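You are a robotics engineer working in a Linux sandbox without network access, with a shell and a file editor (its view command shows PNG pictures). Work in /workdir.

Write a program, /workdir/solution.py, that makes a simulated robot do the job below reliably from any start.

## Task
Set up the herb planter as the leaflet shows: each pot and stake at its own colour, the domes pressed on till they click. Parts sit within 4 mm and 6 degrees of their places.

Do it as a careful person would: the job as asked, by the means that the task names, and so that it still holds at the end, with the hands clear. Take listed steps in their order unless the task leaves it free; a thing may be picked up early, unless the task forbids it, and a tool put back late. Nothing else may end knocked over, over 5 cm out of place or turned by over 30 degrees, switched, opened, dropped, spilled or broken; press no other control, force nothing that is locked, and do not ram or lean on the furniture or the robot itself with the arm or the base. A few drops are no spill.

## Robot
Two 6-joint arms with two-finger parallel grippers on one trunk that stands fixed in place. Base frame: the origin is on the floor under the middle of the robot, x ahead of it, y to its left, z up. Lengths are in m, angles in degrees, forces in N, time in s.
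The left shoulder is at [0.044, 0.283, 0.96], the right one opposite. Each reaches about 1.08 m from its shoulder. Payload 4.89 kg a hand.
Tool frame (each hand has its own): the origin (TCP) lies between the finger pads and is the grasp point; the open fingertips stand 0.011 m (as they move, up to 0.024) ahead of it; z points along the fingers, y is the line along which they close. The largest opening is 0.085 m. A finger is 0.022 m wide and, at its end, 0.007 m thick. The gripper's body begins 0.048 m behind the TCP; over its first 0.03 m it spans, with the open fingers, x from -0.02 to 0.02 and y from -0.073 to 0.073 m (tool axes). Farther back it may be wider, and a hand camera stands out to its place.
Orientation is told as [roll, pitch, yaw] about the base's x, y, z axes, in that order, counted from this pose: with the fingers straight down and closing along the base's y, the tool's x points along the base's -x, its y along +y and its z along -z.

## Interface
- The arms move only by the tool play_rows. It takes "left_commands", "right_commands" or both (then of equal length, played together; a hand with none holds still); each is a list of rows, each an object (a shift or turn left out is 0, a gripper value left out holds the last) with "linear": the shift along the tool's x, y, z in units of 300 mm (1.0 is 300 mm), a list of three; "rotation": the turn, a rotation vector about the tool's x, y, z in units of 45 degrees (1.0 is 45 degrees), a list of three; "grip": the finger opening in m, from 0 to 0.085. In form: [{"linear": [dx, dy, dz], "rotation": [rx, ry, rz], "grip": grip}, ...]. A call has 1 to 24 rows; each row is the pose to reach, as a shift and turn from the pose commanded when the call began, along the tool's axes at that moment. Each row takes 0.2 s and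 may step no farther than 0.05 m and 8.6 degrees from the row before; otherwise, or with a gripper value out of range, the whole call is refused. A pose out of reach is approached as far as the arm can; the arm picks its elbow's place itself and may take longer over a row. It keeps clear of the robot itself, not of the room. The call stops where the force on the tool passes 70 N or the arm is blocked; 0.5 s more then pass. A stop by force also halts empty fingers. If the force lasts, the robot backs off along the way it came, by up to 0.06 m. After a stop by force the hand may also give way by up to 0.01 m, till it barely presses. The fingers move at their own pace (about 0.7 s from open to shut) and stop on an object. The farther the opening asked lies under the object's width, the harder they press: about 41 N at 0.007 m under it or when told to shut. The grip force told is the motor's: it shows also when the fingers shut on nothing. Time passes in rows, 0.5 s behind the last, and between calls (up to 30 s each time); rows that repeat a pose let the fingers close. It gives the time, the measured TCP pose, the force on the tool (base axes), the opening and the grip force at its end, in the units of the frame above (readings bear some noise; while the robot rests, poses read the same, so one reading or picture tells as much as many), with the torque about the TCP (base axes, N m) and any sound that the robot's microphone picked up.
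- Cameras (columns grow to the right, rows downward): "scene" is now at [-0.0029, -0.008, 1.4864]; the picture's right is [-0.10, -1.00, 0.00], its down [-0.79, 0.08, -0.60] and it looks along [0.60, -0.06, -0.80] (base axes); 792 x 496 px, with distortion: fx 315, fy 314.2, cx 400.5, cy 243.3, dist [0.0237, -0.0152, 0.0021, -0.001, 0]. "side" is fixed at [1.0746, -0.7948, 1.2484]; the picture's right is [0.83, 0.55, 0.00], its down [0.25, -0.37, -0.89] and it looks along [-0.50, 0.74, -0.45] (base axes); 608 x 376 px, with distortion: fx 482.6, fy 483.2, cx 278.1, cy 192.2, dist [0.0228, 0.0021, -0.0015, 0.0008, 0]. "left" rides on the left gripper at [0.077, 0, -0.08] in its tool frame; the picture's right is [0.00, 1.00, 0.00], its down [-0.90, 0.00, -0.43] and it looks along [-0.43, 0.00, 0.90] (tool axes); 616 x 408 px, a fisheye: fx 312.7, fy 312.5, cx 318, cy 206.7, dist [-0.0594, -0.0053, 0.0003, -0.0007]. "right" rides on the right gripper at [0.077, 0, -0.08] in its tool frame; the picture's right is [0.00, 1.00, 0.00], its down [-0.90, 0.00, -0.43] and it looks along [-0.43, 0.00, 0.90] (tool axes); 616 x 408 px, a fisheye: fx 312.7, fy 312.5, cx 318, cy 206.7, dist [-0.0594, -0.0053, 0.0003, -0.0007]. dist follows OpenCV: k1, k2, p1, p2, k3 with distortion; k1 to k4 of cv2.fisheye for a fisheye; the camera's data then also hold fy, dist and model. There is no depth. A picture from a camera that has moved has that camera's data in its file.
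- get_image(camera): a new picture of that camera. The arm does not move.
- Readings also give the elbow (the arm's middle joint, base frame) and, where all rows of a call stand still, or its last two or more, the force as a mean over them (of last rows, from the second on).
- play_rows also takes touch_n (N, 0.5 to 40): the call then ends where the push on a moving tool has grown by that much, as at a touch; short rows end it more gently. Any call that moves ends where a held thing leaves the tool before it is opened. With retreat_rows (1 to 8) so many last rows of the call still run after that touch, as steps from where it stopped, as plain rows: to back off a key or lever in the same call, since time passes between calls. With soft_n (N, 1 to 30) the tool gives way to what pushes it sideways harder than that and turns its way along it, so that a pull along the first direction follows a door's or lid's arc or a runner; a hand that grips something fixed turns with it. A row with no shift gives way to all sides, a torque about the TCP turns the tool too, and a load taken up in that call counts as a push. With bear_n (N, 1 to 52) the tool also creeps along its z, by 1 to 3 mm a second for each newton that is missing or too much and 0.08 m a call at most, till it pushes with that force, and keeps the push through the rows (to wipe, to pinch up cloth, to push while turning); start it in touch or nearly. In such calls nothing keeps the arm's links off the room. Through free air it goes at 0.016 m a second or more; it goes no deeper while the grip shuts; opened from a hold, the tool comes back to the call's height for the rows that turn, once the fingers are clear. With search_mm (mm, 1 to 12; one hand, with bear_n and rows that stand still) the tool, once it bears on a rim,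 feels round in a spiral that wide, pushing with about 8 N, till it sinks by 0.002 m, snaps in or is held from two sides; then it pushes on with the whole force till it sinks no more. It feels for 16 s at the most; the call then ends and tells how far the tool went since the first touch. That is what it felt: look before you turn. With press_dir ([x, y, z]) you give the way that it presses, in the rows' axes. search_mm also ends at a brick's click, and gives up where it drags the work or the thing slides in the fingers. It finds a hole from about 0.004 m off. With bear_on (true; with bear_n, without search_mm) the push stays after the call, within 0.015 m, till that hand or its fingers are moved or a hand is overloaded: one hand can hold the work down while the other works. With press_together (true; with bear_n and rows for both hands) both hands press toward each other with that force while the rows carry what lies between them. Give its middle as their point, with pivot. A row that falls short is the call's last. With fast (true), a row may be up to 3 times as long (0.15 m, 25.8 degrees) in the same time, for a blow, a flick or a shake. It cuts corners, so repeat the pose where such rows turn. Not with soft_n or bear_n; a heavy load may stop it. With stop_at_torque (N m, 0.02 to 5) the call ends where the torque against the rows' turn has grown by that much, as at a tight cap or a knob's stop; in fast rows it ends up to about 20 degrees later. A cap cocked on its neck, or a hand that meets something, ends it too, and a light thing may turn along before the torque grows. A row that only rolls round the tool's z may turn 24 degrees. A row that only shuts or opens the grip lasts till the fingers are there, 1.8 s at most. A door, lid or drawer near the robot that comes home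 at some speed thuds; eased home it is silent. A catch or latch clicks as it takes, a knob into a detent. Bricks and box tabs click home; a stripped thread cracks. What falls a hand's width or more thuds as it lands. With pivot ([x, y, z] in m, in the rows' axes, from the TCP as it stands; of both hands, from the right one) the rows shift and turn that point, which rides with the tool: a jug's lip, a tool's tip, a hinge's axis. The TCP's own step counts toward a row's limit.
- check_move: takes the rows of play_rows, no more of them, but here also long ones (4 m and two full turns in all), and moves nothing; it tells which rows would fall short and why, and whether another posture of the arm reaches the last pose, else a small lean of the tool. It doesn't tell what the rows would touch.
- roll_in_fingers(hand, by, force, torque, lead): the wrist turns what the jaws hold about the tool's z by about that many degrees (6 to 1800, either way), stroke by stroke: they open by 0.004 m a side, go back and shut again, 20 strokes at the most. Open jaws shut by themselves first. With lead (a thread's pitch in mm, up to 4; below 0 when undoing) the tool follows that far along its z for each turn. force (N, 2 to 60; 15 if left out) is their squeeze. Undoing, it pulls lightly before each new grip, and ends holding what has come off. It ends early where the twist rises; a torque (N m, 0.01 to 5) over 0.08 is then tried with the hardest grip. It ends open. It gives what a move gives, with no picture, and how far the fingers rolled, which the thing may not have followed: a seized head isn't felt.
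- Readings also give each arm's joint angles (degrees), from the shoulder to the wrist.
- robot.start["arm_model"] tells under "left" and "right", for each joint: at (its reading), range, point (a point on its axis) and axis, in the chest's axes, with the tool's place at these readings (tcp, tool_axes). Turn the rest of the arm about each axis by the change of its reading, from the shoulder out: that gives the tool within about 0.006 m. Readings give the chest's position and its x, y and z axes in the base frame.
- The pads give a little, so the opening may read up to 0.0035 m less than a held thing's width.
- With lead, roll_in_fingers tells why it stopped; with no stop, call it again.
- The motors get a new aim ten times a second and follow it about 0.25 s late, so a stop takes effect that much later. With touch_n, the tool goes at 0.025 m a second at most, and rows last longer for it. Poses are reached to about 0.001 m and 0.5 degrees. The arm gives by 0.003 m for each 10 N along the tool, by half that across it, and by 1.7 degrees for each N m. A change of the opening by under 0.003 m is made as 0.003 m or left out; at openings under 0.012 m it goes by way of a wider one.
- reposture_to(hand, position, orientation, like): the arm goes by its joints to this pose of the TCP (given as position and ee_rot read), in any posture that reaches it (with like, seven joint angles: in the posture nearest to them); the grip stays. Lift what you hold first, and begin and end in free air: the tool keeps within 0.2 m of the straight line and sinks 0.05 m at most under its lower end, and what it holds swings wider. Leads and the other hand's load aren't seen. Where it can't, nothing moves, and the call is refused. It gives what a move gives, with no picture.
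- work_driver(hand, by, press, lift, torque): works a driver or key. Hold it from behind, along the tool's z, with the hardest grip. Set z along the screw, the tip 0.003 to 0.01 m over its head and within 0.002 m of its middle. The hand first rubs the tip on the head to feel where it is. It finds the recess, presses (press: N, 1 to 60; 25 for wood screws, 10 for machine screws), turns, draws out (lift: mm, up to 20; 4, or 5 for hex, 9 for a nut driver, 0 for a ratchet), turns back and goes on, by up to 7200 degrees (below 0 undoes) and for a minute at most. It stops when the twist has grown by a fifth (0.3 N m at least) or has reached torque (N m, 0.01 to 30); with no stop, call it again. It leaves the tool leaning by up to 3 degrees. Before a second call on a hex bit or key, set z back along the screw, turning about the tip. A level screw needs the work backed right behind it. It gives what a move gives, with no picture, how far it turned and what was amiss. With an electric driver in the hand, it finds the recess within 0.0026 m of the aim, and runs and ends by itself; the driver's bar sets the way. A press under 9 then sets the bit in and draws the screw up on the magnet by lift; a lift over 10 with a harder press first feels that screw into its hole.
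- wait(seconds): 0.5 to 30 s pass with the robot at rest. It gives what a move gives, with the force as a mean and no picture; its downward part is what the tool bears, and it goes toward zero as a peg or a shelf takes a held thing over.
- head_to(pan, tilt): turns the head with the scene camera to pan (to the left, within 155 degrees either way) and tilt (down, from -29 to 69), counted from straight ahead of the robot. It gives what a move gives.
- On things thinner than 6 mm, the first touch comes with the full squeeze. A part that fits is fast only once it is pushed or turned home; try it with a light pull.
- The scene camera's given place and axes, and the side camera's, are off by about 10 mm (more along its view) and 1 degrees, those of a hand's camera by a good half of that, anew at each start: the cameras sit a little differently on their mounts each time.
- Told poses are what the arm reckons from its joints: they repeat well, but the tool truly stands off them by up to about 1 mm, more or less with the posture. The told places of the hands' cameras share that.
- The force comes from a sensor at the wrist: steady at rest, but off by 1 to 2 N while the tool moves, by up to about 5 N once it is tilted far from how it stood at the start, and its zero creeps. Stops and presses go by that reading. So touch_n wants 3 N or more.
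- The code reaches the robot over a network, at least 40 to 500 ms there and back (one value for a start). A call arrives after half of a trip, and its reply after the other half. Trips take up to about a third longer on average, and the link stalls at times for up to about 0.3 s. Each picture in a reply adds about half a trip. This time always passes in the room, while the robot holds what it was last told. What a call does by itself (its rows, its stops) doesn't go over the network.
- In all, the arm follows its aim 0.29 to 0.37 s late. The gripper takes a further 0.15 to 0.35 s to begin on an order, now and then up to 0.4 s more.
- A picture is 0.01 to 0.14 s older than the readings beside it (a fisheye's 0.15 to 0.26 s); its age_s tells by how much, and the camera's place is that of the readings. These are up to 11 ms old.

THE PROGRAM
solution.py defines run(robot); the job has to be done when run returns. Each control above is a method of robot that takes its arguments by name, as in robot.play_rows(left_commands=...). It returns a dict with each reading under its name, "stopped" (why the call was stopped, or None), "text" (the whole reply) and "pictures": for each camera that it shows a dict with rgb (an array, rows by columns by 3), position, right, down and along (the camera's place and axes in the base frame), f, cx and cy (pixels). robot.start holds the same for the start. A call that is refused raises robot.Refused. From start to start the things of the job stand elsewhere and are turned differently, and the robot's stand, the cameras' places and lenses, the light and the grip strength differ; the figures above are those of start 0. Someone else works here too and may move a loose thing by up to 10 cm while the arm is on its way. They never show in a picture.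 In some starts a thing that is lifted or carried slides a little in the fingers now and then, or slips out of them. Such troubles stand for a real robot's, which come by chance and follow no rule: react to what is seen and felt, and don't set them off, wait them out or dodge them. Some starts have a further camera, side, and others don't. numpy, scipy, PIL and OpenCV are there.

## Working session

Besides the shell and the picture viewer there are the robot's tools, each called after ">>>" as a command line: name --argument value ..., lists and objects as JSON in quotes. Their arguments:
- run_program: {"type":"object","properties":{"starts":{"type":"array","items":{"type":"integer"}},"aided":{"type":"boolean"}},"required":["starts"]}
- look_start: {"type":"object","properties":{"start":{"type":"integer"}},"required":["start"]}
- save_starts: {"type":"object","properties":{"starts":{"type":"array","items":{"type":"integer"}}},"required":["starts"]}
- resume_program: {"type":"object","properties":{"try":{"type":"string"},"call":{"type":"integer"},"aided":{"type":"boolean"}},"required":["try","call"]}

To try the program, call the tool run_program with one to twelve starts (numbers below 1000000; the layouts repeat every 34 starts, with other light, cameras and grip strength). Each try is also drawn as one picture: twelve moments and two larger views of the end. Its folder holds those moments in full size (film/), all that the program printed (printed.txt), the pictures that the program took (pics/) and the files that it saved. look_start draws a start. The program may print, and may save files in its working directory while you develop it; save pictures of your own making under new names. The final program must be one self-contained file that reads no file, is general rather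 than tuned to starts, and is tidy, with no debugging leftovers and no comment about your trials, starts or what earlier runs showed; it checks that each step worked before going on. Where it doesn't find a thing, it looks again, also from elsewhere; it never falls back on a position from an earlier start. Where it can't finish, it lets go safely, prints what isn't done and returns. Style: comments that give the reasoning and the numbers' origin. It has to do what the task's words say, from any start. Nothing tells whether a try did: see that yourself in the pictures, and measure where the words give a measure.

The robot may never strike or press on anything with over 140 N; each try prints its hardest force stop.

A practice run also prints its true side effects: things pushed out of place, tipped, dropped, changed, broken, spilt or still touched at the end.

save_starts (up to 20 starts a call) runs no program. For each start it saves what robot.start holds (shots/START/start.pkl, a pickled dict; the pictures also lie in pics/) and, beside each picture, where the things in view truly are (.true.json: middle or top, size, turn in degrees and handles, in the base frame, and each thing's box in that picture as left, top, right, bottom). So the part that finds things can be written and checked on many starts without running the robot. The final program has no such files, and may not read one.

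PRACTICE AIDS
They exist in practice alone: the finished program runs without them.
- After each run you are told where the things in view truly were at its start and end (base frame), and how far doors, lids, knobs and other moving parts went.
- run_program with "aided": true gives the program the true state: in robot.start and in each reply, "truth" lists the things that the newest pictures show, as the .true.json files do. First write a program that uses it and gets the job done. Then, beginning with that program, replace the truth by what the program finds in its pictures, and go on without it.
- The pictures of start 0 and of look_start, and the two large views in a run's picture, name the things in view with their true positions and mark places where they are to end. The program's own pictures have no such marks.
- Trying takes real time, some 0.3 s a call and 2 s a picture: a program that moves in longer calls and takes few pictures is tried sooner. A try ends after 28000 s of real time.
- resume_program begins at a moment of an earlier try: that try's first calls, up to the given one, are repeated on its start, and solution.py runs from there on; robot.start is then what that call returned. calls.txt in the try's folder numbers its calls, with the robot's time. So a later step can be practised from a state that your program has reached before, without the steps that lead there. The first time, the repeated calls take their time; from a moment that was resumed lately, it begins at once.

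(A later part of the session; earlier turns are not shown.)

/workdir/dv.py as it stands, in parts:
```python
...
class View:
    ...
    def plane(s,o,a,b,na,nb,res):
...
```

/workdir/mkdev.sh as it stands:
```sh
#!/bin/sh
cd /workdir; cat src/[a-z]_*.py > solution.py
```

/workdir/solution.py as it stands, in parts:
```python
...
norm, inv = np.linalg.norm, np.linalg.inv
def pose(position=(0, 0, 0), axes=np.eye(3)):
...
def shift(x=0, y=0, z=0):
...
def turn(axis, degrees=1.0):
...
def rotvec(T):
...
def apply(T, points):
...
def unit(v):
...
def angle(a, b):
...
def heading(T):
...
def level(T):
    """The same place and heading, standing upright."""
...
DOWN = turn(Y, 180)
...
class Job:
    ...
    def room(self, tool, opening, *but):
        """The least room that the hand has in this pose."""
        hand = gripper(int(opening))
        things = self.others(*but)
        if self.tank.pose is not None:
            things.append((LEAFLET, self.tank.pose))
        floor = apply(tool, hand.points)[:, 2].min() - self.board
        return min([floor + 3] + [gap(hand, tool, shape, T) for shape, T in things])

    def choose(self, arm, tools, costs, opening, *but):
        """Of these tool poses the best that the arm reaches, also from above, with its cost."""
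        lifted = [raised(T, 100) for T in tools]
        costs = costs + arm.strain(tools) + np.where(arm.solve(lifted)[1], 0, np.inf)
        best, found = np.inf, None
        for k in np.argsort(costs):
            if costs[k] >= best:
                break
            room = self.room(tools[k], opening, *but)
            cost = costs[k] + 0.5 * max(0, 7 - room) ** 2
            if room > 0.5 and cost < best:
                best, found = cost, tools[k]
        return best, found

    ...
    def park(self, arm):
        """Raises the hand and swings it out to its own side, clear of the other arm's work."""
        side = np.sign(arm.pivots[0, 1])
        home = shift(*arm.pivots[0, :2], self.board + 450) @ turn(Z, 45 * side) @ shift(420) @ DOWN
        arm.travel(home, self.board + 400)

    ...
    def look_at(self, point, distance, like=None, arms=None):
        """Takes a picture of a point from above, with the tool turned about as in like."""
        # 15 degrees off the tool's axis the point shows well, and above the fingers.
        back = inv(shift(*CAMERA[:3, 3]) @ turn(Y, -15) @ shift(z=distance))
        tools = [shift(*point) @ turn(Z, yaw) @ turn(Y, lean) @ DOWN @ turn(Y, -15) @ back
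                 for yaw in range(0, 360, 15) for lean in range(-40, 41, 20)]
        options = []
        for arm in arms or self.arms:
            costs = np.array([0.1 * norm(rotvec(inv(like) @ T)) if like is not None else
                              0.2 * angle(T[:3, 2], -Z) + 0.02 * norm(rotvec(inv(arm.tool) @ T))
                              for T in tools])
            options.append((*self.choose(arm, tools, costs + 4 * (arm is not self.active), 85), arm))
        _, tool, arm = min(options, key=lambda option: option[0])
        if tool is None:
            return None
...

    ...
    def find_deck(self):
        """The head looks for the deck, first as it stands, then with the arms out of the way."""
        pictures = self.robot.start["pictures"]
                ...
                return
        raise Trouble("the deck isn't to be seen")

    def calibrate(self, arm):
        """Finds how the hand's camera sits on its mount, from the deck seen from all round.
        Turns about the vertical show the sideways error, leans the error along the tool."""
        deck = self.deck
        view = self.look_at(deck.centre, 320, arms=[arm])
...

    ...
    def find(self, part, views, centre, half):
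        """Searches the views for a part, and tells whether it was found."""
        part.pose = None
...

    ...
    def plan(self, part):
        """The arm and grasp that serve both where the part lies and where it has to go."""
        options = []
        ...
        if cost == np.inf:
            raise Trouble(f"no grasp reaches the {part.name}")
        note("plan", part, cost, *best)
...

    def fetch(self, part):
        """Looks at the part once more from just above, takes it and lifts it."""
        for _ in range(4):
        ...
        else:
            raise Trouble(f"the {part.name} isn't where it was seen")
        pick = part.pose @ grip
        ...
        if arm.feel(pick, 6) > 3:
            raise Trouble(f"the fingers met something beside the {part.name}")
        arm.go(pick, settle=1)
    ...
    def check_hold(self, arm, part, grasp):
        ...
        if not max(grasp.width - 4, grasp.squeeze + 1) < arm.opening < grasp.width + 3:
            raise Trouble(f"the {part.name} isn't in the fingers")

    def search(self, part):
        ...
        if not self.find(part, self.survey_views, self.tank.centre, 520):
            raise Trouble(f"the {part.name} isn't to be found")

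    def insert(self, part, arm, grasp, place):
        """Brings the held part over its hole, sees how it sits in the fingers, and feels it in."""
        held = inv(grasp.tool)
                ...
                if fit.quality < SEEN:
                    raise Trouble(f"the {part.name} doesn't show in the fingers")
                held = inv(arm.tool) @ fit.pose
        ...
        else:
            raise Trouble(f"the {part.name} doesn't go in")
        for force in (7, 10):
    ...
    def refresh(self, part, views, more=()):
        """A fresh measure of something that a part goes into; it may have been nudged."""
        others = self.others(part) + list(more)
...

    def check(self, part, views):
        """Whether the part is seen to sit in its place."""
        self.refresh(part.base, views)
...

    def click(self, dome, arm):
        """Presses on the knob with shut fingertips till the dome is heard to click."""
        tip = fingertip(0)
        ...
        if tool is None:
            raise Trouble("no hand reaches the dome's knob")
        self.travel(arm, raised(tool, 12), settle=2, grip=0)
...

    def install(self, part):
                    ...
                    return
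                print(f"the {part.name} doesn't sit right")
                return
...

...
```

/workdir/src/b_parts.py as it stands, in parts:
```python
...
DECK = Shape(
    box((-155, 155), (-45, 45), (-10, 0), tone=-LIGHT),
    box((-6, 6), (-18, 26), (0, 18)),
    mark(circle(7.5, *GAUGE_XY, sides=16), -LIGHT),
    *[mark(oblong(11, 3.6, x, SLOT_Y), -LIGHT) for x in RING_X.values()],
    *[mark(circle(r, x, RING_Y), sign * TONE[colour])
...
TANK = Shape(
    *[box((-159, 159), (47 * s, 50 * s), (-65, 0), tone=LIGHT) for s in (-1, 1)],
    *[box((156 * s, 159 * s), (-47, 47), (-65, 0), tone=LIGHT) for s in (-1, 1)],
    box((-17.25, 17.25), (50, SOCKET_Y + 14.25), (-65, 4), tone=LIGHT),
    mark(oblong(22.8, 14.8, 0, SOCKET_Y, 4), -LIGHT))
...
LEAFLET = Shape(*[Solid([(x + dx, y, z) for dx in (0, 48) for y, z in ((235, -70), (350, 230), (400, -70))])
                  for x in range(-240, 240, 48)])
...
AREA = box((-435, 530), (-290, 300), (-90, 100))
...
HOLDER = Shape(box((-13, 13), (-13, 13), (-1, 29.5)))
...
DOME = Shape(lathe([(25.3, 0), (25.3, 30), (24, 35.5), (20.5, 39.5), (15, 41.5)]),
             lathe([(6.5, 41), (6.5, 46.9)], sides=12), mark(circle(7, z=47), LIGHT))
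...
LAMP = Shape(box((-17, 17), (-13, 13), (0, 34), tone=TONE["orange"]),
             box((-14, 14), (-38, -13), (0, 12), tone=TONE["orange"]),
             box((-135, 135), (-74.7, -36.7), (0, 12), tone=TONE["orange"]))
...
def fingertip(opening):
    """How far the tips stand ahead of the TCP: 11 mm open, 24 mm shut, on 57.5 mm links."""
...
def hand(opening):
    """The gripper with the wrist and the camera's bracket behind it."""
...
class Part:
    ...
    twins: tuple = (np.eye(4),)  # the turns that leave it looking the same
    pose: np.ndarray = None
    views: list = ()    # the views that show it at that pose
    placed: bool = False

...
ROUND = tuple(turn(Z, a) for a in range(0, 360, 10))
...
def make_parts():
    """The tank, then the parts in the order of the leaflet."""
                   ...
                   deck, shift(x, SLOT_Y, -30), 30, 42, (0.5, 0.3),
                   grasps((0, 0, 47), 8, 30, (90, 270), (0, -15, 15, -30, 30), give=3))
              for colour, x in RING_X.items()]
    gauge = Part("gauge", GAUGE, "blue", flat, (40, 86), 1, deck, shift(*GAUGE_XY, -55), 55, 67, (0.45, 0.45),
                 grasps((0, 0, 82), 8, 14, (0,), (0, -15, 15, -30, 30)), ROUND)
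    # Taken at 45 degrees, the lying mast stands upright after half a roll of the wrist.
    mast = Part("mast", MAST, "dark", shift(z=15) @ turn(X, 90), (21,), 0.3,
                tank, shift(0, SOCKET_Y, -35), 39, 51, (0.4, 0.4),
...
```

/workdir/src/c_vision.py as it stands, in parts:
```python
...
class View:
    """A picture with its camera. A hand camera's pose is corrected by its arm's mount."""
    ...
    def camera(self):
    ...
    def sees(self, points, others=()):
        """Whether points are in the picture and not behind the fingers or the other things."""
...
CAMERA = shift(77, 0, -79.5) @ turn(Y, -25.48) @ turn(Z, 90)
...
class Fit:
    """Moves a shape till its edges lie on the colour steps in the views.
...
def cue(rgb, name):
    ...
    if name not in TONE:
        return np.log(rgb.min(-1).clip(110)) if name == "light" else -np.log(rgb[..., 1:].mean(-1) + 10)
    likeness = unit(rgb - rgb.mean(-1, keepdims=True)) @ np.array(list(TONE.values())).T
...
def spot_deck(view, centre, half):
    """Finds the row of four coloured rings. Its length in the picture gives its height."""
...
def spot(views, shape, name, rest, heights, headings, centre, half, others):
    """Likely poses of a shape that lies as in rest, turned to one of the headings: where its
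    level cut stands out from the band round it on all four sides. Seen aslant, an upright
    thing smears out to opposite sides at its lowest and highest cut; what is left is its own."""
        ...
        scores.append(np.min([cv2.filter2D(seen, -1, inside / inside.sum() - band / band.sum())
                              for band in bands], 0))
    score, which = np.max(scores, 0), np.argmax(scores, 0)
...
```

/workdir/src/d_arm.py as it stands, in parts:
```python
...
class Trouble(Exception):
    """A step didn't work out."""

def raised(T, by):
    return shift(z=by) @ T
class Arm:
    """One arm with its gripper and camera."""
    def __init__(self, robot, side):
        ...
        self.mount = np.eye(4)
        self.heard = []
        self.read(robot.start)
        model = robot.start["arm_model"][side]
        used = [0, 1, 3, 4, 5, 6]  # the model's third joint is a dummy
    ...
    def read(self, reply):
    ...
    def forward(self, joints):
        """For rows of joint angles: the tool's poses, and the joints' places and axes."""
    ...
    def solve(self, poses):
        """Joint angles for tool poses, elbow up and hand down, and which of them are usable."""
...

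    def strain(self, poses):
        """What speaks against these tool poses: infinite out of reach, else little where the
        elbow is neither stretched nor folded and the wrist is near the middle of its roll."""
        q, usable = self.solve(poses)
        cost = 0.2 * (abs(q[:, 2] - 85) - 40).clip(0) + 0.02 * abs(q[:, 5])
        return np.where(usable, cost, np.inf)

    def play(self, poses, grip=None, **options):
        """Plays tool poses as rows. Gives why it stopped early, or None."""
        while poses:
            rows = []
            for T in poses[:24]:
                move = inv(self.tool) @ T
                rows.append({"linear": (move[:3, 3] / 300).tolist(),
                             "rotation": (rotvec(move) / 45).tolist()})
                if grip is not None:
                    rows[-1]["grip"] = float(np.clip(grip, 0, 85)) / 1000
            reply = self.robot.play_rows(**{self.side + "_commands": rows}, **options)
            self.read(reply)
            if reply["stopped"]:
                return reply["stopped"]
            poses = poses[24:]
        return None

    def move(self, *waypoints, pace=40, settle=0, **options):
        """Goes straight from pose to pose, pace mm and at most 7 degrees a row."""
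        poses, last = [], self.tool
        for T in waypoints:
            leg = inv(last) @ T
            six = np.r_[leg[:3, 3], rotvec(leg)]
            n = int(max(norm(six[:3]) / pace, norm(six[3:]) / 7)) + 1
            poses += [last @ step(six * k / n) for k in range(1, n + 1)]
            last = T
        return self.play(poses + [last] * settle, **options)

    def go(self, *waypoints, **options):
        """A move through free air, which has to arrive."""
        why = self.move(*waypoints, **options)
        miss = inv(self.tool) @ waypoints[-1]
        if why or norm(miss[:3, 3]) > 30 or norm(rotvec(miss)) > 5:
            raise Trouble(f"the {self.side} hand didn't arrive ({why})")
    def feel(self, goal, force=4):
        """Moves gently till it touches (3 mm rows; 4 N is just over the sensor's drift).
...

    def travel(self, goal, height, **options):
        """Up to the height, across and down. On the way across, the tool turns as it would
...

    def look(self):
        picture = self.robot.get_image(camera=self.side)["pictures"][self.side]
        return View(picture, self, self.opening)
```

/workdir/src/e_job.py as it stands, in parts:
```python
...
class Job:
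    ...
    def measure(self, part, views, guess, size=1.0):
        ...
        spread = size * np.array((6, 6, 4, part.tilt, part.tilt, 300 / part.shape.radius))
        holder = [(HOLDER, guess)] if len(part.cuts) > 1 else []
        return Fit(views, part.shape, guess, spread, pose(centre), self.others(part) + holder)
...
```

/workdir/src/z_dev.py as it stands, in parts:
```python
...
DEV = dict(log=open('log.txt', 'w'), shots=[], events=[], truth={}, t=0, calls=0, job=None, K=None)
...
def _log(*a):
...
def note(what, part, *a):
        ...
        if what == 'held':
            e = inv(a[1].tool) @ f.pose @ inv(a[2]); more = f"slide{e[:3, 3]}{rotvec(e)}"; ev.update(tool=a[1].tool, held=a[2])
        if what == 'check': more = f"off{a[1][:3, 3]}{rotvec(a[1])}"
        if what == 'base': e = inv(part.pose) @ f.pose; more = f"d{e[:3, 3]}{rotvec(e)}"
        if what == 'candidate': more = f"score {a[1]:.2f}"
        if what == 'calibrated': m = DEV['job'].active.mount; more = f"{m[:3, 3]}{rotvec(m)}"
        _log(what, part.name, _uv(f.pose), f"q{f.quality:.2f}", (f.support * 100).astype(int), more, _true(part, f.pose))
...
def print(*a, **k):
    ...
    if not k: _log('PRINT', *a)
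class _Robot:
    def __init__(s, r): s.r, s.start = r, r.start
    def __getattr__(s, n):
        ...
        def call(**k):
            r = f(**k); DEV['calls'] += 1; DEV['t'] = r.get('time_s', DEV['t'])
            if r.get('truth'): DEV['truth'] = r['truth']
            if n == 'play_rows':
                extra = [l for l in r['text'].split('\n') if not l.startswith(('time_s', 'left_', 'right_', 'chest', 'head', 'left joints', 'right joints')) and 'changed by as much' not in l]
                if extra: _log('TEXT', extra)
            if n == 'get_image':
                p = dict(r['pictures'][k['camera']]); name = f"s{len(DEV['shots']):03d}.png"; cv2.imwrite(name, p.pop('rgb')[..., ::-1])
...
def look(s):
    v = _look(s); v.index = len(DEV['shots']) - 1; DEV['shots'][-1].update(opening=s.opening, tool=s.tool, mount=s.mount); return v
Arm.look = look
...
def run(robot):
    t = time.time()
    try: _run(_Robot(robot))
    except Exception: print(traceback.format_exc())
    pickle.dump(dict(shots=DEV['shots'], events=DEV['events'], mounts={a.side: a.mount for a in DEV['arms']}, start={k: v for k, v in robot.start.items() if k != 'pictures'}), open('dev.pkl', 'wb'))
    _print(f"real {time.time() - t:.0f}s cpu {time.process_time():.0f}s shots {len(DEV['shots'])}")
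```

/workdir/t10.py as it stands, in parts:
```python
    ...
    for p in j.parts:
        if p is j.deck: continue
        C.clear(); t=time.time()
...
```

```bash
cd /workdir && python3 - <<'EOF'
def sub(p,a,b,n=1):
    s=open(p).read(); assert s.count(a)>=1,(p,a); open(p,'w').write(s.replace(a,b))
sub('src/c_vision.py',"for band in bands], 0))","for band in bands if band.sum() > 0.1 * np.sum(bands)], 0))")
sub('src/c_vision.py',"stands out from the band round it on all four sides.","stands out from the band round it on all its long sides.")
sub('t10.py',"        if p is j.deck: continue","        if p is j.deck or os.environ.get('ONLY') and p.name not in os.environ['ONLY'].split(','): continue")
EOF
export ONLY=tank,gauge,mast,lamp; (python3 t10.py 015_start2 016_start0 016_start11 > v/o1.txt 2>&1 &  python3 t10.py 016_start29 016_start31 > v/o2.txt 2>&1; wait); cat v/o1.txt v/o2.txt | cut -c1-130
```

```text
== 015_start2
tank         [0.0 0.0 0.0] t0/None *q56s20 *q9s11 *q2s10 *q2s10 *q9s9 *q7s9 *q11s8 *q2s8 *q14s8 *q7s8 *q8s8 *q1s8 *q1s8 *q1s8 *q9s
gauge        [-0.5 -0.5  0.7] t0/0 *q63s83 q2s26 q8s14 q4s10 q3s7 q4s6 1.4s
mast         [-422.4  121.4   -5.7] t90/90 q15s36 q17s33 q19s29 q49s22 q20s17 q13s17 q23s16 q12s16 q0s15 q19s15 q48s15 q14s14 q15s
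lamp         [ 0.4  0.4 -0.4] t1/0 *q65s85 q36s29 q23s29 q2s10 q2s10 q2s9 5.4s
== 016_start0
tank         [0.0 0.0 0.0] t0/None *q54s20 *q3s12 *q3s11 *q0s11 *q13s11 *q8s11 *q6s11 *q11s10 *q4s10 *q6s10 *q16s10 *q0s10 *q7s10 
gauge        [-0.5 -0.4  0.2] t0/0 *q62s75 q9s21 q2s13 q4s6 q7s6 q4s5 1.1s
mast         [ 1.2  0.3 -2.1] t90/90 q33s49 *q72s31 q24s21 q21s19 q23s18 q17s17 q20s16 q20s16 q19s15 q17s15 q30s15 q21s14 q20s14 q
lamp         [-1.3 -0.2 -0.3] t1/0 *q62s86 q29s30 q36s29 q4s23 q3s10 q2s8 5.5s
== 016_start11
tank         [0.0 0.0 0.0] t0/None *q57s18 *q8s10 *q0s10 *q4s8 *q1s8 *q14s8 *q4s8 *q1s8 *q6s8 *q1s8 *q1s8 *q2s8 *q8s8 *q3s8 *q6s7 
gauge        [ 0.3  1.1 -2.5] t0/0 *q55s65 q8s43 q7s40 q6s27 q7s16 q7s9 q3s8 1.4s
mast         [ 1.5  1.5 -3.9] t90/90 q44s48 q30s41 q2s36 q15s35 q14s34 q15s34 *q62s28 q15s23 q24s23 q23s21 q24s21 q39s20 q19s19 q2
lamp         [-0.8  0.9 -2.5] t1/0 *q56s90 q19s29 q17s28 q3s13 q2s11 q2s10 q3s9 q1s8 q0s7 q0s7 q2s5 7.1s
== 016_start29
tank         [0.0 0.0 0.0] t0/None *q55s19 *q11s11 *q0s10 *q8s10 *q13s9 *q0s9 *q5s9 *q3s9 *q7s9 *q9s9 *q1s9 *q3s9 *q8s9 *q19s8 *q1
gauge        [-0.4 -0.0 -0.2] t0/0 *q67s81 q10s15 q7s8 q7s8 q5s6 q4s6 1.4s
mast         [  1.6 -11.0  -1.5] t90/90 q18s37 q19s21 q22s19 q63s19 q18s17 q28s17 q19s17 q19s17 q17s16 q18s16 q57s16 q25s14 q17s14
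lamp         [ 0.1  0.8 -0.0] t1/0 *q69s82 q49s70 q33s31 q36s28 q4s26 q3s9 q3s9 6.2s
== 016_start31
tank         [0.0 0.0 0.0] t0/None *q54s15 *q2s13 *q2s10 *q2s10 *q5s9 *q11s8 *q18s8 *q4s8 *q5s8 *q9s8 *q1s8 *q6s8 *q6s8 *q3s8 *q5s
gauge        [ 0.5  0.3 -1.2] t0/0 *q55s71 q7s52 q7s16 q4s16 q6s16 q6s7 q4s7 1.3s
mast         [ 0.2 -0.1 -0.7] t90/90 q21s42 *q72s39 q27s39 q20s36 q22s33 q34s31 q23s23 q26s23 q25s22 q16s22 q24s22 q36s21 q21s20 q
lamp         [-0.1  0.7 -1.8] t1/0 *q58s82 q28s30 q31s29 q1s10 q2s10 q2s9 q2s8 q1s8 q3s7 q1s7 q0s7 q3s5 q5s5 q7s5 q6s5 q3s5 6.4s
```

```bash
cd /workdir && python3 - <<'EOF'
def sub(p,a,b,n=1):
    s=open(p).read(); assert s.count(a)>=1,(p,a); open(p,'w').write(s.replace(a,b))
sub('src/b_parts.py',"(21,), 0.3","(8, 22), 0.3")
sub('src/e_job.py',"if len(part.cuts) > 1 else []","if max(part.cuts) > 49 and part.base else []")
EOF
export ONLY=tank,gauge,mast; (python3 t10.py 015_start2 016_start0 016_start11 > v/o1.txt 2>&1 &  python3 t10.py 016_start29 016_start31 > v/o2.txt 2>&1; wait); cat v/o1.txt v/o2.txt | grep mast| cut -c1-130
sed -i 's/-np.log(rgb\[..., 1:\].mean(-1) + 10)/-np.log(rgb[..., 2] + 10)/' src/c_vision.py;  (python3 t10.py 015_start2 016_start0 016_start11 > v/o1.txt 2>&1 &  python3 t10.py 016_start29 016_start31 > v/o2.txt 2>&1; wait); cat v/o1.txt v/o2.txt | grep mast| cut -c1-130
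```

```text
mast         [ 1.3  1.1 -0.9] t90/90 q13s34 q17s30 q29s17 q14s17 *q62s16 q36s15 q0s15 q0s15 q49s15 q11s15 q9s14 q14s14 q14s13 q31s
mast         [ 1.3  0.3 -2.2] t90/90 q33s49 *q72s30 q23s22 q23s18 q17s17 q19s16 q22s16 q0s16 q17s14 q33s14 q20s14 q0s13 q0s13 q16s
mast         [-0.6  1.2 -2.4] t90/90 q2s34 q15s34 q15s32 *q64s23 q15s22 q14s21 q27s20 q26s20 q29s20 q24s19 q0s19 q3s18 q75s17 q7s1
mast         [ 1.7  1.1 -1.4] t90/90 q18s41 *q73s20 q19s18 q23s18 q21s17 q19s17 q13s15 q0s15 q16s15 q15s14 q22s14 q1s14 q10s14 q13
mast         [ 0.2 -0.1 -0.7] t90/90 q6s41 *q72s33 q20s31 q23s29 q10s25 q26s21 q24s21 q64s19 q13s19 q32s18 q5s18 q70s18 q21s17 q28
mast         [ 0.8  1.0 -0.4] t90/90 q15s33 q23s25 q20s24 q18s23 q48s22 q9s20 q11s20 q12s18 q14s17 q44s16 *q60s16 q10s16 q19s15 q1
mast         [ 1.3  0.3 -2.2] t90/90 q33s47 *q72s31 q12s27 q12s23 q25s18 q21s17 q20s17 q12s17 q18s16 q21s16 q16s15 q21s14 q20s14 q
mast         [ 1.5  1.5 -3.9] t90/90 q2s36 q15s33 q17s30 q30s24 q16s22 *q62s22 q15s21 q25s21 q29s21 q16s21 q15s19 q16s19 q20s18 q1
mast         [  1.6 -11.0  -1.5] t90/90 q18s38 q26s25 q13s23 q25s21 q63s19 q54s18 q10s17 q18s17 q18s16 q13s16 q12s16 q17s15 q18s15
mast         [ 0.2 -0.1 -0.7] t90/90 q6s43 *q72s33 q21s31 q37s29 q15s27 q20s27 q27s26 q15s26 q26s25 q19s22 q25s22 q26s21 q25s21 q1
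```

```bash
cd /workdir && sed -i 's/-np.log(rgb\[..., 2\] + 10)/-np.log(rgb[..., 1:].mean(-1) + 10)/' src/c_vision.py && python3 - <<'EOF'
def sub(p,a,b,n=1):
    s=open(p).read(); assert s.count(a)>=1,(p,a); open(p,'w').write(s.replace(a,b))
p='src/d_arm.py'
sub(p,"        self.heard = []\n","        self.heard = []\n        self.barred = []  # tool poses that turned out to be blocked\n")
s=open(p).read()
a=s.index('    def strain('); b=s.index('    def move(')
s=s[:a]+'''    def strain(self, poses):
        """What speaks against these tool poses: infinite out of reach, else little where the
        elbow is neither stretched nor folded and the wrist is near the middle of its roll."""
        poses = np.array(poses)
        q, usable = self.solve(poses)
        cost = 0.2 * (abs(q[:, 2] - 85) - 40).clip(0) + 0.02 * abs(q[:, 5])
        # The other arm parks at 45 degrees; hand and wrist stay 400 mm before its plane.
        other = self.pivots[0] * (1, -1, 1)
        for points in (poses[:, :3, 3], poses[:, :3, 3] - 240 * poses[:, :3, 2]):
            usable &= (points - other) @ unit(X + Y * np.sign(self.pivots[0, 1])) > 400
        for T in self.barred:
            apart = norm((poses - T)[:, :3, 3], axis=1) / 60 + norm((poses - T)[:, :3, :3], axis=(1, 2))
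            cost += np.where(apart < 0.15, np.inf, 20 * (1 - apart).clip(0))
        return np.where(usable, cost, np.inf)

    def route(self, start, goal, pace):
        """Poses on the straight way between two, pace mm or a quarter as many degrees apart.
        The tool turns as it would with the joints moving evenly, so that the wrist never runs
        into the end of its roll."""
        q = self.solve([start, goal])[0]
        rough = self.forward(np.linspace(*q, 13))[0]
        turned = max(norm(rotvec(inv(a) @ b)) for a, b in zip(rough, rough[1:])) * 12
        n = int(max(norm((goal - start)[:3, 3]), 4.4 * turned) / pace) + 2
        poses = self.forward(np.linspace(*q, n))[0]
        poses[:, :3, 3] = np.linspace(start[:3, 3], goal[:3, 3], n)
        return [start, *poses[1:-1], goal]

    def rows(self, poses, grip=None):
        moves = [inv(self.tool) @ T for T in poses]
        fingers = {} if grip is None else {"grip": float(np.clip(grip, 0, 85)) / 1000}
        return {self.side + "_commands": [
            {"linear": (T[:3, 3] / 300).tolist(), "rotation": (rotvec(T) / 45).tolist(), **fingers}
            for T in moves]}

    def can(self, *goals):
        """Asks the robot whether the arm gets to one or two poses in turn, each from above."""
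        poses = []
        for start, goal in zip((self.tool, *goals), goals):
            poses += [*self.route(raised(start, 60), raised(goal, 60), 200), goal]
        return "fall short" not in self.robot.check_move(**self.rows(poses))["text"]

    def play(self, poses, grip=None, **options):
        """Plays tool poses as rows. Gives why it stopped early, or None."""
        for first in range(0, len(poses), 24):
            reply = self.robot.play_rows(**self.rows(poses[first:first + 24], grip), **options)
            self.read(reply)
            if reply["stopped"] or "out of reach" in reply["text"]:
                return reply["stopped"] or "out of reach"
        return None

'''+s[b:]
a=s.index('    def travel('); b=s.index('    def look(')
s=s[:a]+s[b:]
s=s.replace("at most 7 degrees a row","at most 7.5 degrees a row").replace("norm(six[3:]) / 7)","norm(six[3:]) / 7.5)")
s=s.replace("""        if why or norm(miss[:3, 3]) > 30 or norm(rotvec(miss)) > 5:""","""        if why or norm(miss[:3, 3]) > 10 or norm(rotvec(miss)) > 5:""")
open(p,'w').write(s)
p='src/b_parts.py'
sub(p,"    pose: np.ndarray = None\n","    lift: float = 12    # how far it has to rise before it is free to go sideways\n    pose: np.ndarray = None\n    last: np.ndarray = None  # where it was last known to be\n")
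sub(p,"(0, -15, 15, -30, 30), give=3))\n","(0, -15, 15, -30, 30), give=3), lift=36)\n")
sub(p,"(0, -15, 15, -30, 30)), ROUND)","(0, -15, 15, -30, 30)), ROUND, lift=36)")
EOF
cat > src/e_job.py <<'EOF'
# ----------------------------------------------------------------------------------- the job

SEEN = 0.25  # a fit's quality is 0.35 to 0.75 on the thing itself, and mostly under 0.2 on clutter


def note(*what):
    pass


def gap(a, Ta, b, Tb):
    """About how far two shapes are apart; below zero where they overlap."""
    move = inv(Tb) @ Ta
    if b.distance(apply(move, [a.centre]))[0] > a.radius + 10:
        return np.inf
    return min(b.distance(apply(move, np.r_[a.points[::2], a.cores])).min(),
               a.distance(apply(inv(move), b.points[::3])).min())


class Job:
    def __init__(self, robot):
        self.robot = robot
        self.arms = [Arm(robot, side) for side in ("left", "right")]
        self.parts = make_parts()
        self.tank, self.deck = self.parts[:2]
        self.active = None  # the arm at work; the other one is parked
        self.board = None   # the height of the kit's board
        self.mistaken = []  # (shape, place) where a closer look or a grasp found nothing

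    # -- where things are

    def others(self, *but):
        things = [(p.shape, p.pose) for p in self.parts if p.pose is not None and p not in but]
        if self.tank.pose is not None and self.tank not in but:
            things.append((LEAFLET, self.tank.pose))
        return things

    def room(self, tool, opening, *but):
        """The least room that the hand has in this pose."""
        shape = hand(int(opening))
        floor = apply(tool, shape.points)[:, 2].min() - self.board
        return min([floor + 3] + [gap(shape, tool, *thing) for thing in self.others(*but)])

    def choose(self, arm, tools, costs, opening, *but):
        """Of these tool poses the best that the arm reaches, also from above, with its cost."""
        lifted = [raised(T, 100) for T in tools]
        costs = costs + arm.strain(tools) + np.where(arm.solve(lifted)[1], 0, np.inf)
        best, found = np.inf, None
        for k in np.argsort(costs):
            if costs[k] >= best:
                break
            room = self.room(tools[k], opening, *but)
            cost = costs[k] + 0.5 * max(0, 7 - room) ** 2
            if room > 0.5 and cost < best:
                best, found = cost, tools[k]
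        return best, found

    # -- moving about

    def travel(self, arm, goal, part=None, held=None, **options):
        """Goes up, across and down. An empty hand stays above the highest loose part, whether
        seen or not; a part is carried no higher than it takes to clear what lies under it."""
        points, floor, pace = hand(int(max(arm.opening, options.get("grip", 0)))).points, 90, 40
        if part:
            points, floor, pace = np.r_[points, apply(held, part.shape.points)], part.lift, 30

        def cells(places):  # 10 mm wide, over all that the arms reach
            return tuple((places[:, :2] / 10 + 150).astype(int).clip(0, 299).T)

        tops = np.full((300, 300), self.board + floor - 12.0)
        for shape, T in self.others():
            places = apply(T, shape.points)
            np.maximum.at(tops, cells(places), places[:, 2])
        tops = ndimage.maximum_filter(tops, 5) + 15
        route = arm.route(arm.tool, goal, pace)
        needs = [T[2, 3] + (tops[cells(p)] - p[:, 2]).max() for T in route for p in [apply(T, points)]]
        needs = np.maximum(ndimage.maximum_filter1d(needs, 3), min(arm.tool[2, 3], goal[2, 3]))
        if not part:
            needs = np.maximum(needs, [T[2, 3] for T in route])
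        needs[[0, -1]] = np.maximum(needs[[0, -1]], (arm.tool[2, 3], goal[2, 3]))
        heights = np.minimum(np.maximum.accumulate(needs), np.maximum.accumulate(needs[::-1])[::-1])
        route = [raised(T, height - T[2, 3]) for T, height in zip(route, heights)]
        # The arm lags by 0.3 s; repeating the corners keeps it from cutting them.
        up = [route[0]] * 2 if heights[0] > arm.tool[2, 3] + 3 else []
        down = [route[-1]] * 2 + [goal] if heights[-1] > goal[2, 3] + 3 else []
        arm.go(*up, *route[1:-1], route[-1] if down else goal, *down, pace=pace + 5, **options)

    def park(self, arm):
        """Raises the hand and swings it out to its own side, clear of the other arm's work."""
        side = np.sign(arm.pivots[0, 1])
        self.travel(arm, shift(*arm.pivots[0, :2], self.board + 450) @ turn(Z, 45 * side)
                    @ shift(420) @ DOWN)

    def use(self, arm):
        if self.active not in (arm, None):
            self.park(self.active)
        self.active = arm

    def look_at(self, point, distance, like=None, arms=None):
        """Takes a picture of a point from above, with the tool turned about as in like."""
        # 18 degrees off the tool's axis the point shows well, and above the fingers.
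        back = inv(shift(*CAMERA[:3, 3]) @ turn(Y, -18) @ shift(z=distance))
        tools = [shift(*point) @ turn(Z, yaw) @ turn(Y, lean) @ DOWN @ turn(Y, -18) @ back
                 for yaw in range(0, 360, 15) for lean in range(-40, 41, 20)]
        for _ in range(5):
            options = []
            for arm in arms or self.arms:
                costs = np.array([0.1 * norm(rotvec(inv(like) @ T)) if like is not None else
                                  0.2 * angle(T[:3, 2], -Z) + 0.02 * norm(rotvec(inv(arm.tool) @ T))
                                  for T in tools])
                options.append((*self.choose(arm, tools, costs + 6 * (arm is not self.active), 85), arm))
            _, tool, arm = min(options, key=lambda option: option[0])
            if tool is None:
                break
            self.use(arm)
            if arm.can(tool):
                self.travel(arm, tool, settle=3, grip=85)
                return [arm.look()]
            arm.barred.append(tool)
        return []

    # -- finding things

    def find_deck(self):
        """The head looks for the deck, first as it stands, then with the arms out of the way."""
        pictures = self.robot.start["pictures"]
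        for pan in (None, 0, -30, 30):
            if pan is not None:
                self.robot.head_to(pan=pan, tilt=50)
                pictures = self.robot.get_image(camera="scene")["pictures"]
            # All that the arms reach, at about the height of a table.
            self.deck.pose = spot_deck(View(pictures["scene"]), (550, 0, 760), 750)
            self.board = 760 if self.deck.pose is None else self.deck.pose[2, 3] - 18
            if pan is None:
                for arm in self.arms:
                    self.park(arm)
            if self.deck.pose is not None:
                return
        raise Trouble("the deck isn't to be seen")

    def calibrate(self, arm):
        """Finds how the hand's camera sits on its mount, from the deck seen from all round.
        Turns about the vertical show the sideways error, leans the error along the tool.
        Gives the pictures, or none if it didn't work."""
        deck = self.deck
        views = self.look_at(deck.centre, 320, arms=[arm])
        found = spot_deck(views[0], deck.centre, 300) if views else None
        if found is None:
            return []
        deck.pose = Fit(views, DECK, found, (3, 3, 6, 0, 0, 1)).pose
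        for yaw, lean, distance in ((90, 20, 210), (90, -20, 190), (180, 20, 220), (180, -20, 220),
                                    (0, -20, 220), (0, 20, 220), (-90, 0, 190)):
            like = deck.pose @ turn(Z, yaw) @ turn(Y, lean) @ DOWN
            views += self.look_at(deck.centre, distance, like, [arm])
        for size in (1, 0.3):  # the task tells of some 6 mm and 0.6 degrees
            fit = Fit(views, DECK, deck.pose, size * np.array((6, 6, 6, 0, 0, 1)),
                      mount_spread=size * np.array((5, 5, 5, 0.6, 0.6, 0.6)))
            deck.pose, arm.mount = fit.pose, arm.mount @ fit.mount
        note("calibrated", deck, fit)
        deck.views, self.board = views[-3:], deck.pose[2, 3] - 18
        return views if fit.support.min() > SEEN else []

    def survey(self, distance=310):
        """Pictures of the board and its borders, most spots from two or more of them."""
        stations = [(x, -110) for x in (360, 150, -60, -270)] + [(x, 80) for x in (-270, -60, 150, 360)]
        return [view for x, y in stations
                for view in self.look_at(apply(self.tank.pose, (x, y, -65)), distance)]

    def measure(self, part, views, guess, size=1.0):
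        """Fits a loose part in the views; size scales how far the guess may be off."""
        centre = apply(guess, (0, 0, 47) if part.shape is DOME else part.shape.centre)
        spread = size * np.array((6, 6, 4, part.tilt, part.tilt, 300 / part.shape.radius))
        holder = [(HOLDER, guess)] if part.lift > 30 else []
        return Fit(views, part.shape, guess, spread, pose(centre), self.others(part) + holder)

    def free(self, part, T, slack):
        """Whether a part could lie there: by the kit, and not within something else."""
        middle = apply(T, part.shape.centre)
        if part.base and AREA.distance(apply(inv(self.tank.pose), [middle]))[0] > 0:
            return False
        if any(shape is part.shape and norm(place - middle) < 15 for shape, place in self.mistaken):
            return False
        return all(gap(part.shape, T, *thing) > -slack for thing in self.others(part))

    def find(self, part, views, centre, half):
        """Searches the views for a part, and tells whether it was found."""
        part.pose = None
        turns = range(0, 360, int(500 / part.shape.radius)) if part.twins is not ROUND else [0]
        tall = [(shape, T) for shape, T in self.others() if shape in (TANK, LEAFLET)]
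        fits = []
        for score, guess in spot(views, part.shape, part.cue, raised(part.rest, self.board),
                                 np.add(self.board, part.cuts), turns, centre, half, tall):
            middle = apply(guess, part.shape.centre)
            near = sorted((v for v in views if v.sees(middle[None], tall)[0]),
                          key=lambda v: norm(v.camera[:3, 3] - middle))[:3]
            if near and self.free(part, guess, 7):
                fit = self.measure(part, near, self.measure(part, near, guess).pose, 0.4)
                note("candidate", part, fit, score)
                fits.append((fit.quality + score / 4, fit))
            if len(fits) == 20:
                break
        fits = [f for f in fits if f[1].quality > SEEN and self.free(part, f[1].pose, 2.5)]
        if fits:
            found = max(fits, key=lambda f: f[0])[1]
            part.pose, part.views = found.pose, found.views
            if "stake" in part.name and found.pose[:3, 0] @ self.tank.pose[:3, 0] < 0:
                part.pose = found.pose @ turn(Z, 180)  # it keeps facing the way it does
            note("found", part, found)
        return part.pose is not None

    def search(self, part):
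        """Looks for a part, first round where it was last, then all over the table."""
        if part.last is not None:
            centre = np.r_[part.last[:2], self.board]
            views = [view for x in (-70, 70)
                     for view in self.look_at(centre + x * self.tank.pose[:3, 0], 290)]
            if self.find(part, views, centre, 220):
                return
        if not self.find(part, self.survey(), self.tank.centre, 540):
            raise Lost(f"the {part.name} isn't to be found")

    # -- handling a part

    def plan(self, part):
        """The arm and grasp that serve both where the part lies and where it has to go."""
        for _ in range(8):
            options = []
            for arm, grasp in itertools.product(self.arms, part.grasps):
                cost = grasp.cost + 3 * (arm is not self.active)
                ends = []
                for T, opening in ((part.pose, grasp.width + 16), (part.goal, grasp.width + 7)):
                    tools = [T @ twin @ grasp.tool for twin in part.twins]
                    leans = np.array([angle(T[:3, 2], -Z) for T in tools])
                    more, tool = self.choose(arm, tools, np.where(leans < 60, 0.05 * leans, np.inf),
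                                             opening, part)
                    cost += more
                    ends.append(tool)
                options.append((cost, arm, grasp, *ends))
            cost, arm, grasp, pick, place = min(options, key=lambda option: option[0])
            if cost == np.inf:
                break
            self.use(arm)
            note("plan", part, cost, arm, grasp, pick, place)
            if arm.can(pick, place):
                return arm, grasp, pick, place
            arm.barred.append(place if arm.can(pick) else pick)
        raise Lost(f"no grasp reaches the {part.name}")

    def fetch(self, part):
        """Looks at the part once more from just above, takes it and lifts it."""
        for _ in range(5):
            if part.pose is None:
                self.search(part)
            arm, grasp, pick, place = self.plan(part)
            grip = inv(part.pose) @ pick
            part.last = part.centre
            self.travel(arm, pick @ shift(z=-60), settle=3, grip=grasp.width + 16)
            view = arm.look()
            fit = self.measure(part, [view, *part.views], part.pose, 0.5)
            note("hover", part, fit)
            if fit.support[0] < SEEN:
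                self.mistaken.append((part.shape, part.centre))
                part.pose = None
                continue
            part.pose, part.views = fit.pose, fit.views[:4]
            if norm(part.centre - part.last) < 4 and angle(pick[:3, 2], (part.pose @ grip)[:3, 2]) < 5:
                break
        else:
            raise Trouble(f"the {part.name} isn't where it was seen")
        pick = part.pose @ grip
        arm.go(pick @ shift(z=-40))
        if arm.feel(pick, 6) > 3:
            arm.barred.append(pick)
            raise Trouble(f"the fingers met something beside the {part.name}")
        arm.go(pick, settle=1)
        arm.grip(grasp.squeeze)
        note("gripped", part, arm)
        part.pose = None
        self.check_hold(arm, part, grasp)
        arm.go(raised(arm.tool, part.lift), pace=8)
        self.check_hold(arm, part, grasp)
        return arm, grasp, place

    def check_hold(self, arm, part, grasp):
        # The pads give by up to 3.5 mm; empty fingers shut to the opening asked.
        if not max(grasp.width - 4, grasp.squeeze + 1) < arm.opening < grasp.width + 3:
            raise Trouble(f"the {part.name} isn't in the fingers")

    def see_held(self, part, arm, view, held):
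        """How a part sits in the fingers. It can only slide along the pads and turn between
        them. One picture tells depth poorly, so it counts as slid only if that fits clearly better."""
        firm, slid = (Fit([view], part.shape, arm.tool @ held, spread, arm.tool, self.others())
                      for spread in ((0.4, 0.3, 0.4, 0.2, 0.5, 0.5), (3, 0.3, 4, 0.3, 6, 1)))
        fit = slid if slid.quality > firm.quality + 0.06 else firm
        note("held", part, fit, arm, held, firm.quality, slid.quality)
        if fit.quality < SEEN / 2:
            raise Trouble(f"the {part.name} doesn't show in the fingers")
        return inv(arm.tool) @ fit.pose

    def insert(self, part, arm, grasp, place):
        """Brings the held part over its hole, sees how it sits in the fingers, and feels it in."""
        held = inv(grasp.tool)
        seat = inv(part.base.pose) @ place @ held
        self.travel(arm, raised(place, part.hover), part, held, settle=3)

        def miss():
            return (inv(part.base.pose) @ arm.tool @ held)[:3, 3] - seat[:3, 3]

        line = np.arange(-40, 41) / 10
        offsets = np.stack(np.meshgrid(line, line, indexing="ij"), -1)
        for peck in range(48):
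            self.check_hold(arm, part, grasp)
            if peck % 16 == 0:
                if peck:
                    arm.go(raised(arm.tool, part.hover - part.depth), settle=3)
                view, seen_at = arm.look(), arm.tool
                held = self.see_held(part, arm, view, held)
                self.refresh(part.base, [view], [(part.shape, arm.tool @ held)])
                # Where the hole may lie, seen from the aim: mostly within 0.6 mm, rarely 2 mm.
                belief = sum(weight * np.exp(-(offsets ** 2).sum(-1) / (2 * spread ** 2))
                             for weight, spread in ((1, 0.6 + peck / 40), (0.02, 2)))
            chance = ndimage.uniform_filter(belief, [int(20 * p) + 1 for p in part.play])
            offset = offsets[np.unravel_index(chance.argmax(), chance.shape)]
            aim = part.base.pose @ shift(*offset) @ seat @ inv(held)
            arm.go(raised(aim, part.depth + 4), pace=10, settle=1)
            if norm(miss()[:2] - offset) > min(part.play) / 2:
                arm.go(raised(aim, part.depth + 4), settle=1)
            arm.feel(raised(aim, -3))
            note("peck", part, offset, miss(), arm)
            self.check_hold(arm, part, grasp)
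            high = miss()[2] - part.depth
            if high < -min(7, 0.4 * part.depth):
                break
            if peck % 16 == 0 and abs(high) > 0.8:
                # The touch tells how far down the foot is, which settles the picture's depth.
                guess = raised(seen_at @ held, -high)
                fit = Fit([view], part.shape, guess, (2, 0.3, 0.2, 0.3, 2, 0.5),
                          pose(guess[:3, 3], np.c_[np.cross(seen_at[:3, 1], Z), seen_at[:3, 1], Z]),
                          self.others())
                note("pinned", part, fit, high)
                held = inv(seen_at) @ fit.pose if fit.quality > SEEN else held
            belief *= 1 - 0.85 * (abs(offsets - miss()[:2]) < part.play).all(-1)
            arm.go(raised(arm.tool, 2))
        else:
            raise Trouble(f"the {part.name} doesn't go in")
        for force in (7, 12):
            if miss()[2] > 1.5:
                arm.feel(raised(arm.tool, -miss()[2] - 3), force)
                note("peck", part, offset, miss(), arm)
        part.pose = arm.tool @ held
        arm.grip(grasp.width + 7)
        arm.go(arm.tool @ shift(z=-60), pace=15, settle=3)

    def refresh(self, part, views, more=()):
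        """A fresh measure of something that a part goes into; it may have been nudged."""
        others = self.others(part) + list(more)
        if part.name == "mast":  # it leans by up to 1.2 degrees in its socket
            fit = Fit(views, part.shape, part.pose, (0.4, 0.4, 0.3, 0.8, 0.8, 0.5),
                      part.pose @ shift(z=20), others)
        else:
            fit = Fit(views, part.shape, part.pose, (0.7, 0.7, 0.2, 0.05, 0.05, 0.2), part.pose, others)
        note("base", part, fit)
        if fit.quality > SEEN:
            part.pose = fit.pose

    def check(self, part, views):
        """Whether the part is seen to sit in its place."""
        self.refresh(part.base, views)
        fit = Fit(views, part.shape, part.pose, (1.2, 1.2, 0.8, 1.2, 1.2, 1.2), others=self.others(part))
        part.pose = min((fit.pose @ twin for twin in part.twins),
                        key=lambda T: norm(rotvec(inv(part.goal) @ T)))
        error = inv(part.goal) @ part.pose
        off = apply(error, part.shape.centre) - part.shape.centre
        note("check", part, fit, error)
        part.views = views
        # Until it has clicked a dome stands a little high, and the lamp sags on the loose mast.
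        allowed = {DOME: 6, LAMP: 5}.get(part.shape, 3.5)
        if fit.quality < SEEN * 0.8:
            part.pose = None
            return False
        return norm(off) < allowed and angle(error[:3, 2], Z) < 5

    def click(self, dome, arm):
        """Presses on the knob with shut fingertips till the dome is heard to click."""
        tip = fingertip(0)
        top = level(dome.pose @ shift(z=47))
        tools = [top @ turn(Z, yaw) @ DOWN @ shift(z=-tip) for yaw in range(0, 360, 15)]
        costs = np.array([0.05 * norm(rotvec(inv(arm.tool) @ T)) for T in tools])
        tool = self.choose(arm, tools, costs, 0, dome)[1]
        if tool is None:
            raise Trouble("no hand reaches the dome's knob")
        arm.go(raised(tool, 45), settle=4, grip=0)
        arm.go(raised(tool, 6))
        arm.feel(raised(tool, -5))
        note("pressed", dome, arm, 4)
        for force in (30, 52):  # push fits take 5 to 45 N
            if not any("snap" in line for line in arm.heard):
                arm.move(arm.tool, settle=10, bear_n=force)
                note("pressed", dome, arm, force)
        arm.move(raised(arm.tool, 50), pace=20)
        return any("snap" in line for line in arm.heard)

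    def install(self, part):
        for attempt in range(4):
            try:
                arm, grasp, place = self.fetch(part)
                arm.heard.clear()
                self.insert(part, arm, grasp, place)
                part.placed = self.check(part, [arm.look()])
                if part.placed and part.shape is DOME:
                    part.placed = self.click(part, arm)
                if part.placed:
                    return
                print(f"the {part.name} doesn't sit right")
            except Lost as trouble:
                print(trouble)
                return
            except Trouble as trouble:
                print(trouble)
                note("trouble", part)
                arm = self.active
                part.last, part.pose = arm.tool[:3, 3], None
                arm.grip(min(85, arm.opening + 30))
                arm.move(arm.tool @ shift(z=-50), pace=15)

    def run(self):
        self.find_deck()
        views = {arm: self.calibrate(arm) for arm in self.arms}
        self.arms = [arm for arm in self.arms if views[arm]]
        self.find(self.tank, sum(views.values(), []), self.deck.centre, 380)
        views = self.survey()
        self.tank.pose = self.measure(self.tank, views, self.tank.pose, 0.3).pose
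        for part in self.parts[2:]:
            self.find(part, views, self.tank.centre, 540)
        for part in self.parts[1:]:
            if part.base is self.tank or part.base.placed:
                self.install(part)
        self.park(self.active)
        print("not done:", [p.name for p in self.parts[1:] if not p.placed])


def run(robot):
    Job(robot).run()
EOF
python3 - <<'EOF'
def sub(p,a,b,n=1):
    s=open(p).read(); assert s.count(a)>=1,(p,a); open(p,'w').write(s.replace(a,b))
import os; os.chdir('/workdir')
sub('src/d_arm.py','''def raised(''','''class Lost(Trouble):
    """A part can't be had, so that trying again is of no use."""


def raised(''')
p='src/z_dev.py'
sub(p,'''more = f"slide{e[:3, 3]}{rotvec(e)}";''','''more = f"slide{e[:3, 3]}{rotvec(e)} q{a[3]:.2f}/{a[4]:.2f}";''')
sub(p,'''        if what == 'candidate':''','''        if what == 'pinned': more = f"high {a[1]:.1f}"
        if what == 'candidate':''')
sub(p,"            if r.get('truth'): DEV['truth'] = r['truth']\n","""            if r.get('truth'):
                DEV['truth'] = r['truth']
                if n == 'get_image' and DEV['K'] is not None: _moves(r['truth'])
            if n == 'check_move' and 'fall short' in r['text']: _log('CHECK', r['text'][:300])
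""")
sub(p,"class _Robot:","""def _moves(truth):
    old = DEV.setdefault('old', {x['name'] + str(x['centre']): x for x in DEV['truth0']})
    job = DEV['job']; busy = DEV.get('busy', '')
    for x in truth:
        same = [k for k, o in old.items() if o['name'] == x['name']]
        d = [1e3 * norm(np.subtract(old[k]['centre'], x['centre'])) for k in same]
        if d and min(d) < 4: continue
        now = [str(y['centre']) for y in truth]
        cand = [(e, k) for e, k in zip(d, same) if str(old[k]['centre']) not in now]
        c = apply(inv(DEV['K']), np.multiply(x['centre'], 1e3)).round()
        if cand and (x['name'] != 'clear dome' or len(same) == 4):
            e, k = min(cand); o = old.pop(k)
            _log('MOVED', x['name'], apply(inv(DEV['K']), np.multiply(o['centre'], 1e3)).round(), '->', c, f"t{x['tilt']} y{x['yaw'] - heading(DEV['K']):.0f}")
        old[x['name'] + str(x['centre'])] = x
class _Robot:""")
sub(p,"    t = time.time()\n","    t = time.time(); DEV['truth0'] = robot.start.get('truth') or []\n")
sub(p,"DEV['shots'][-1].update(opening","DEV['shots'][-1].update(call=DEV['calls'], opening")
sub(p,"    pickle.dump(","""    for _ in range(1 if DEV['truth0'] else 0):
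        r = robot.get_image(camera='scene'); _log('END', [(x['name'], apply(inv(DEV['K']), np.multiply(x['centre'], 1e3)).round().astype(int).tolist(), x['tilt']) for x in r['truth']])
    pickle.dump(""")
EOF
./mkdev.sh; cat t7.py; python3 -c "import ast;ast.parse(open('solution.py').read())"
```

```text
from dev import *
import dev
from truth import truth
class R: pass
NAMES = {'green': 'basil', 'yellow': 'dill', 'purple': 'thyme', 'red': 'cress'}
def setup(s):
    r=R(); r.start=pickle.load(open(f'shots/{s}/start.pkl','rb')); J=Job(r); T=truth(s); J.board=751
    dk=[x for x in T if x['name']=='pot deck'][0]; K=pose(np.multiply(dk['centre'],1e3)*[1,1,0])@turn(Z,dk['yaw'])
    domes=[x for x in T if 'dome' in x['name']]
    for p in J.parts:
        n=p.name.split()
        if n[0]=='tank': p.pose=K@shift(0,132,816); continue
        key = {'deck': 'pot deck', 'gauge': 'water gauge', 'mast': 'lamp mast', 'lamp': 'grow lamp','dome':'x'}.get(n[0]) or NAMES[n[0]] + (' seedling pot' if n[1] == 'pot' else ' stake')
        x=domes.pop() if key=='x' else [x for x in T if x['name']==key][0]
        c=np.array({'pot': (0, 0, 35), 'deck': (0, 0, 4)}.get(n[-1] if n[0] != 'dome' else '', p.shape.centre),float)
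        p.pose=pose(np.multiply(x['centre'],1e3))@turn(Z,x['yaw'])@(turn(X,90) if n[0]=='mast' else np.eye(4))@shift(*-c)
    return J,K
if __name__=='__main__':
  import sys
  for s in map(int,sys.argv[1:]):
    J,K=setup(s); out=[]; t=time.time()
    def note(w,p,cost,arm,g,a,b): out.append(f"{p.name[:6]}:{arm.side[0]}{cost:.0f}/{angle(a[:3,2],-Z):.0f}")
    Job.plan.__globals__['note']=note
    for p in J.parts[1:]:
        try: J.active=J.plan(p)[0]
        except Trouble as e: out.append(str(e).upper())
        p.pose=p.goal
    print(s,f'{time.time()-t:.0f}s',' '.join(out))
```

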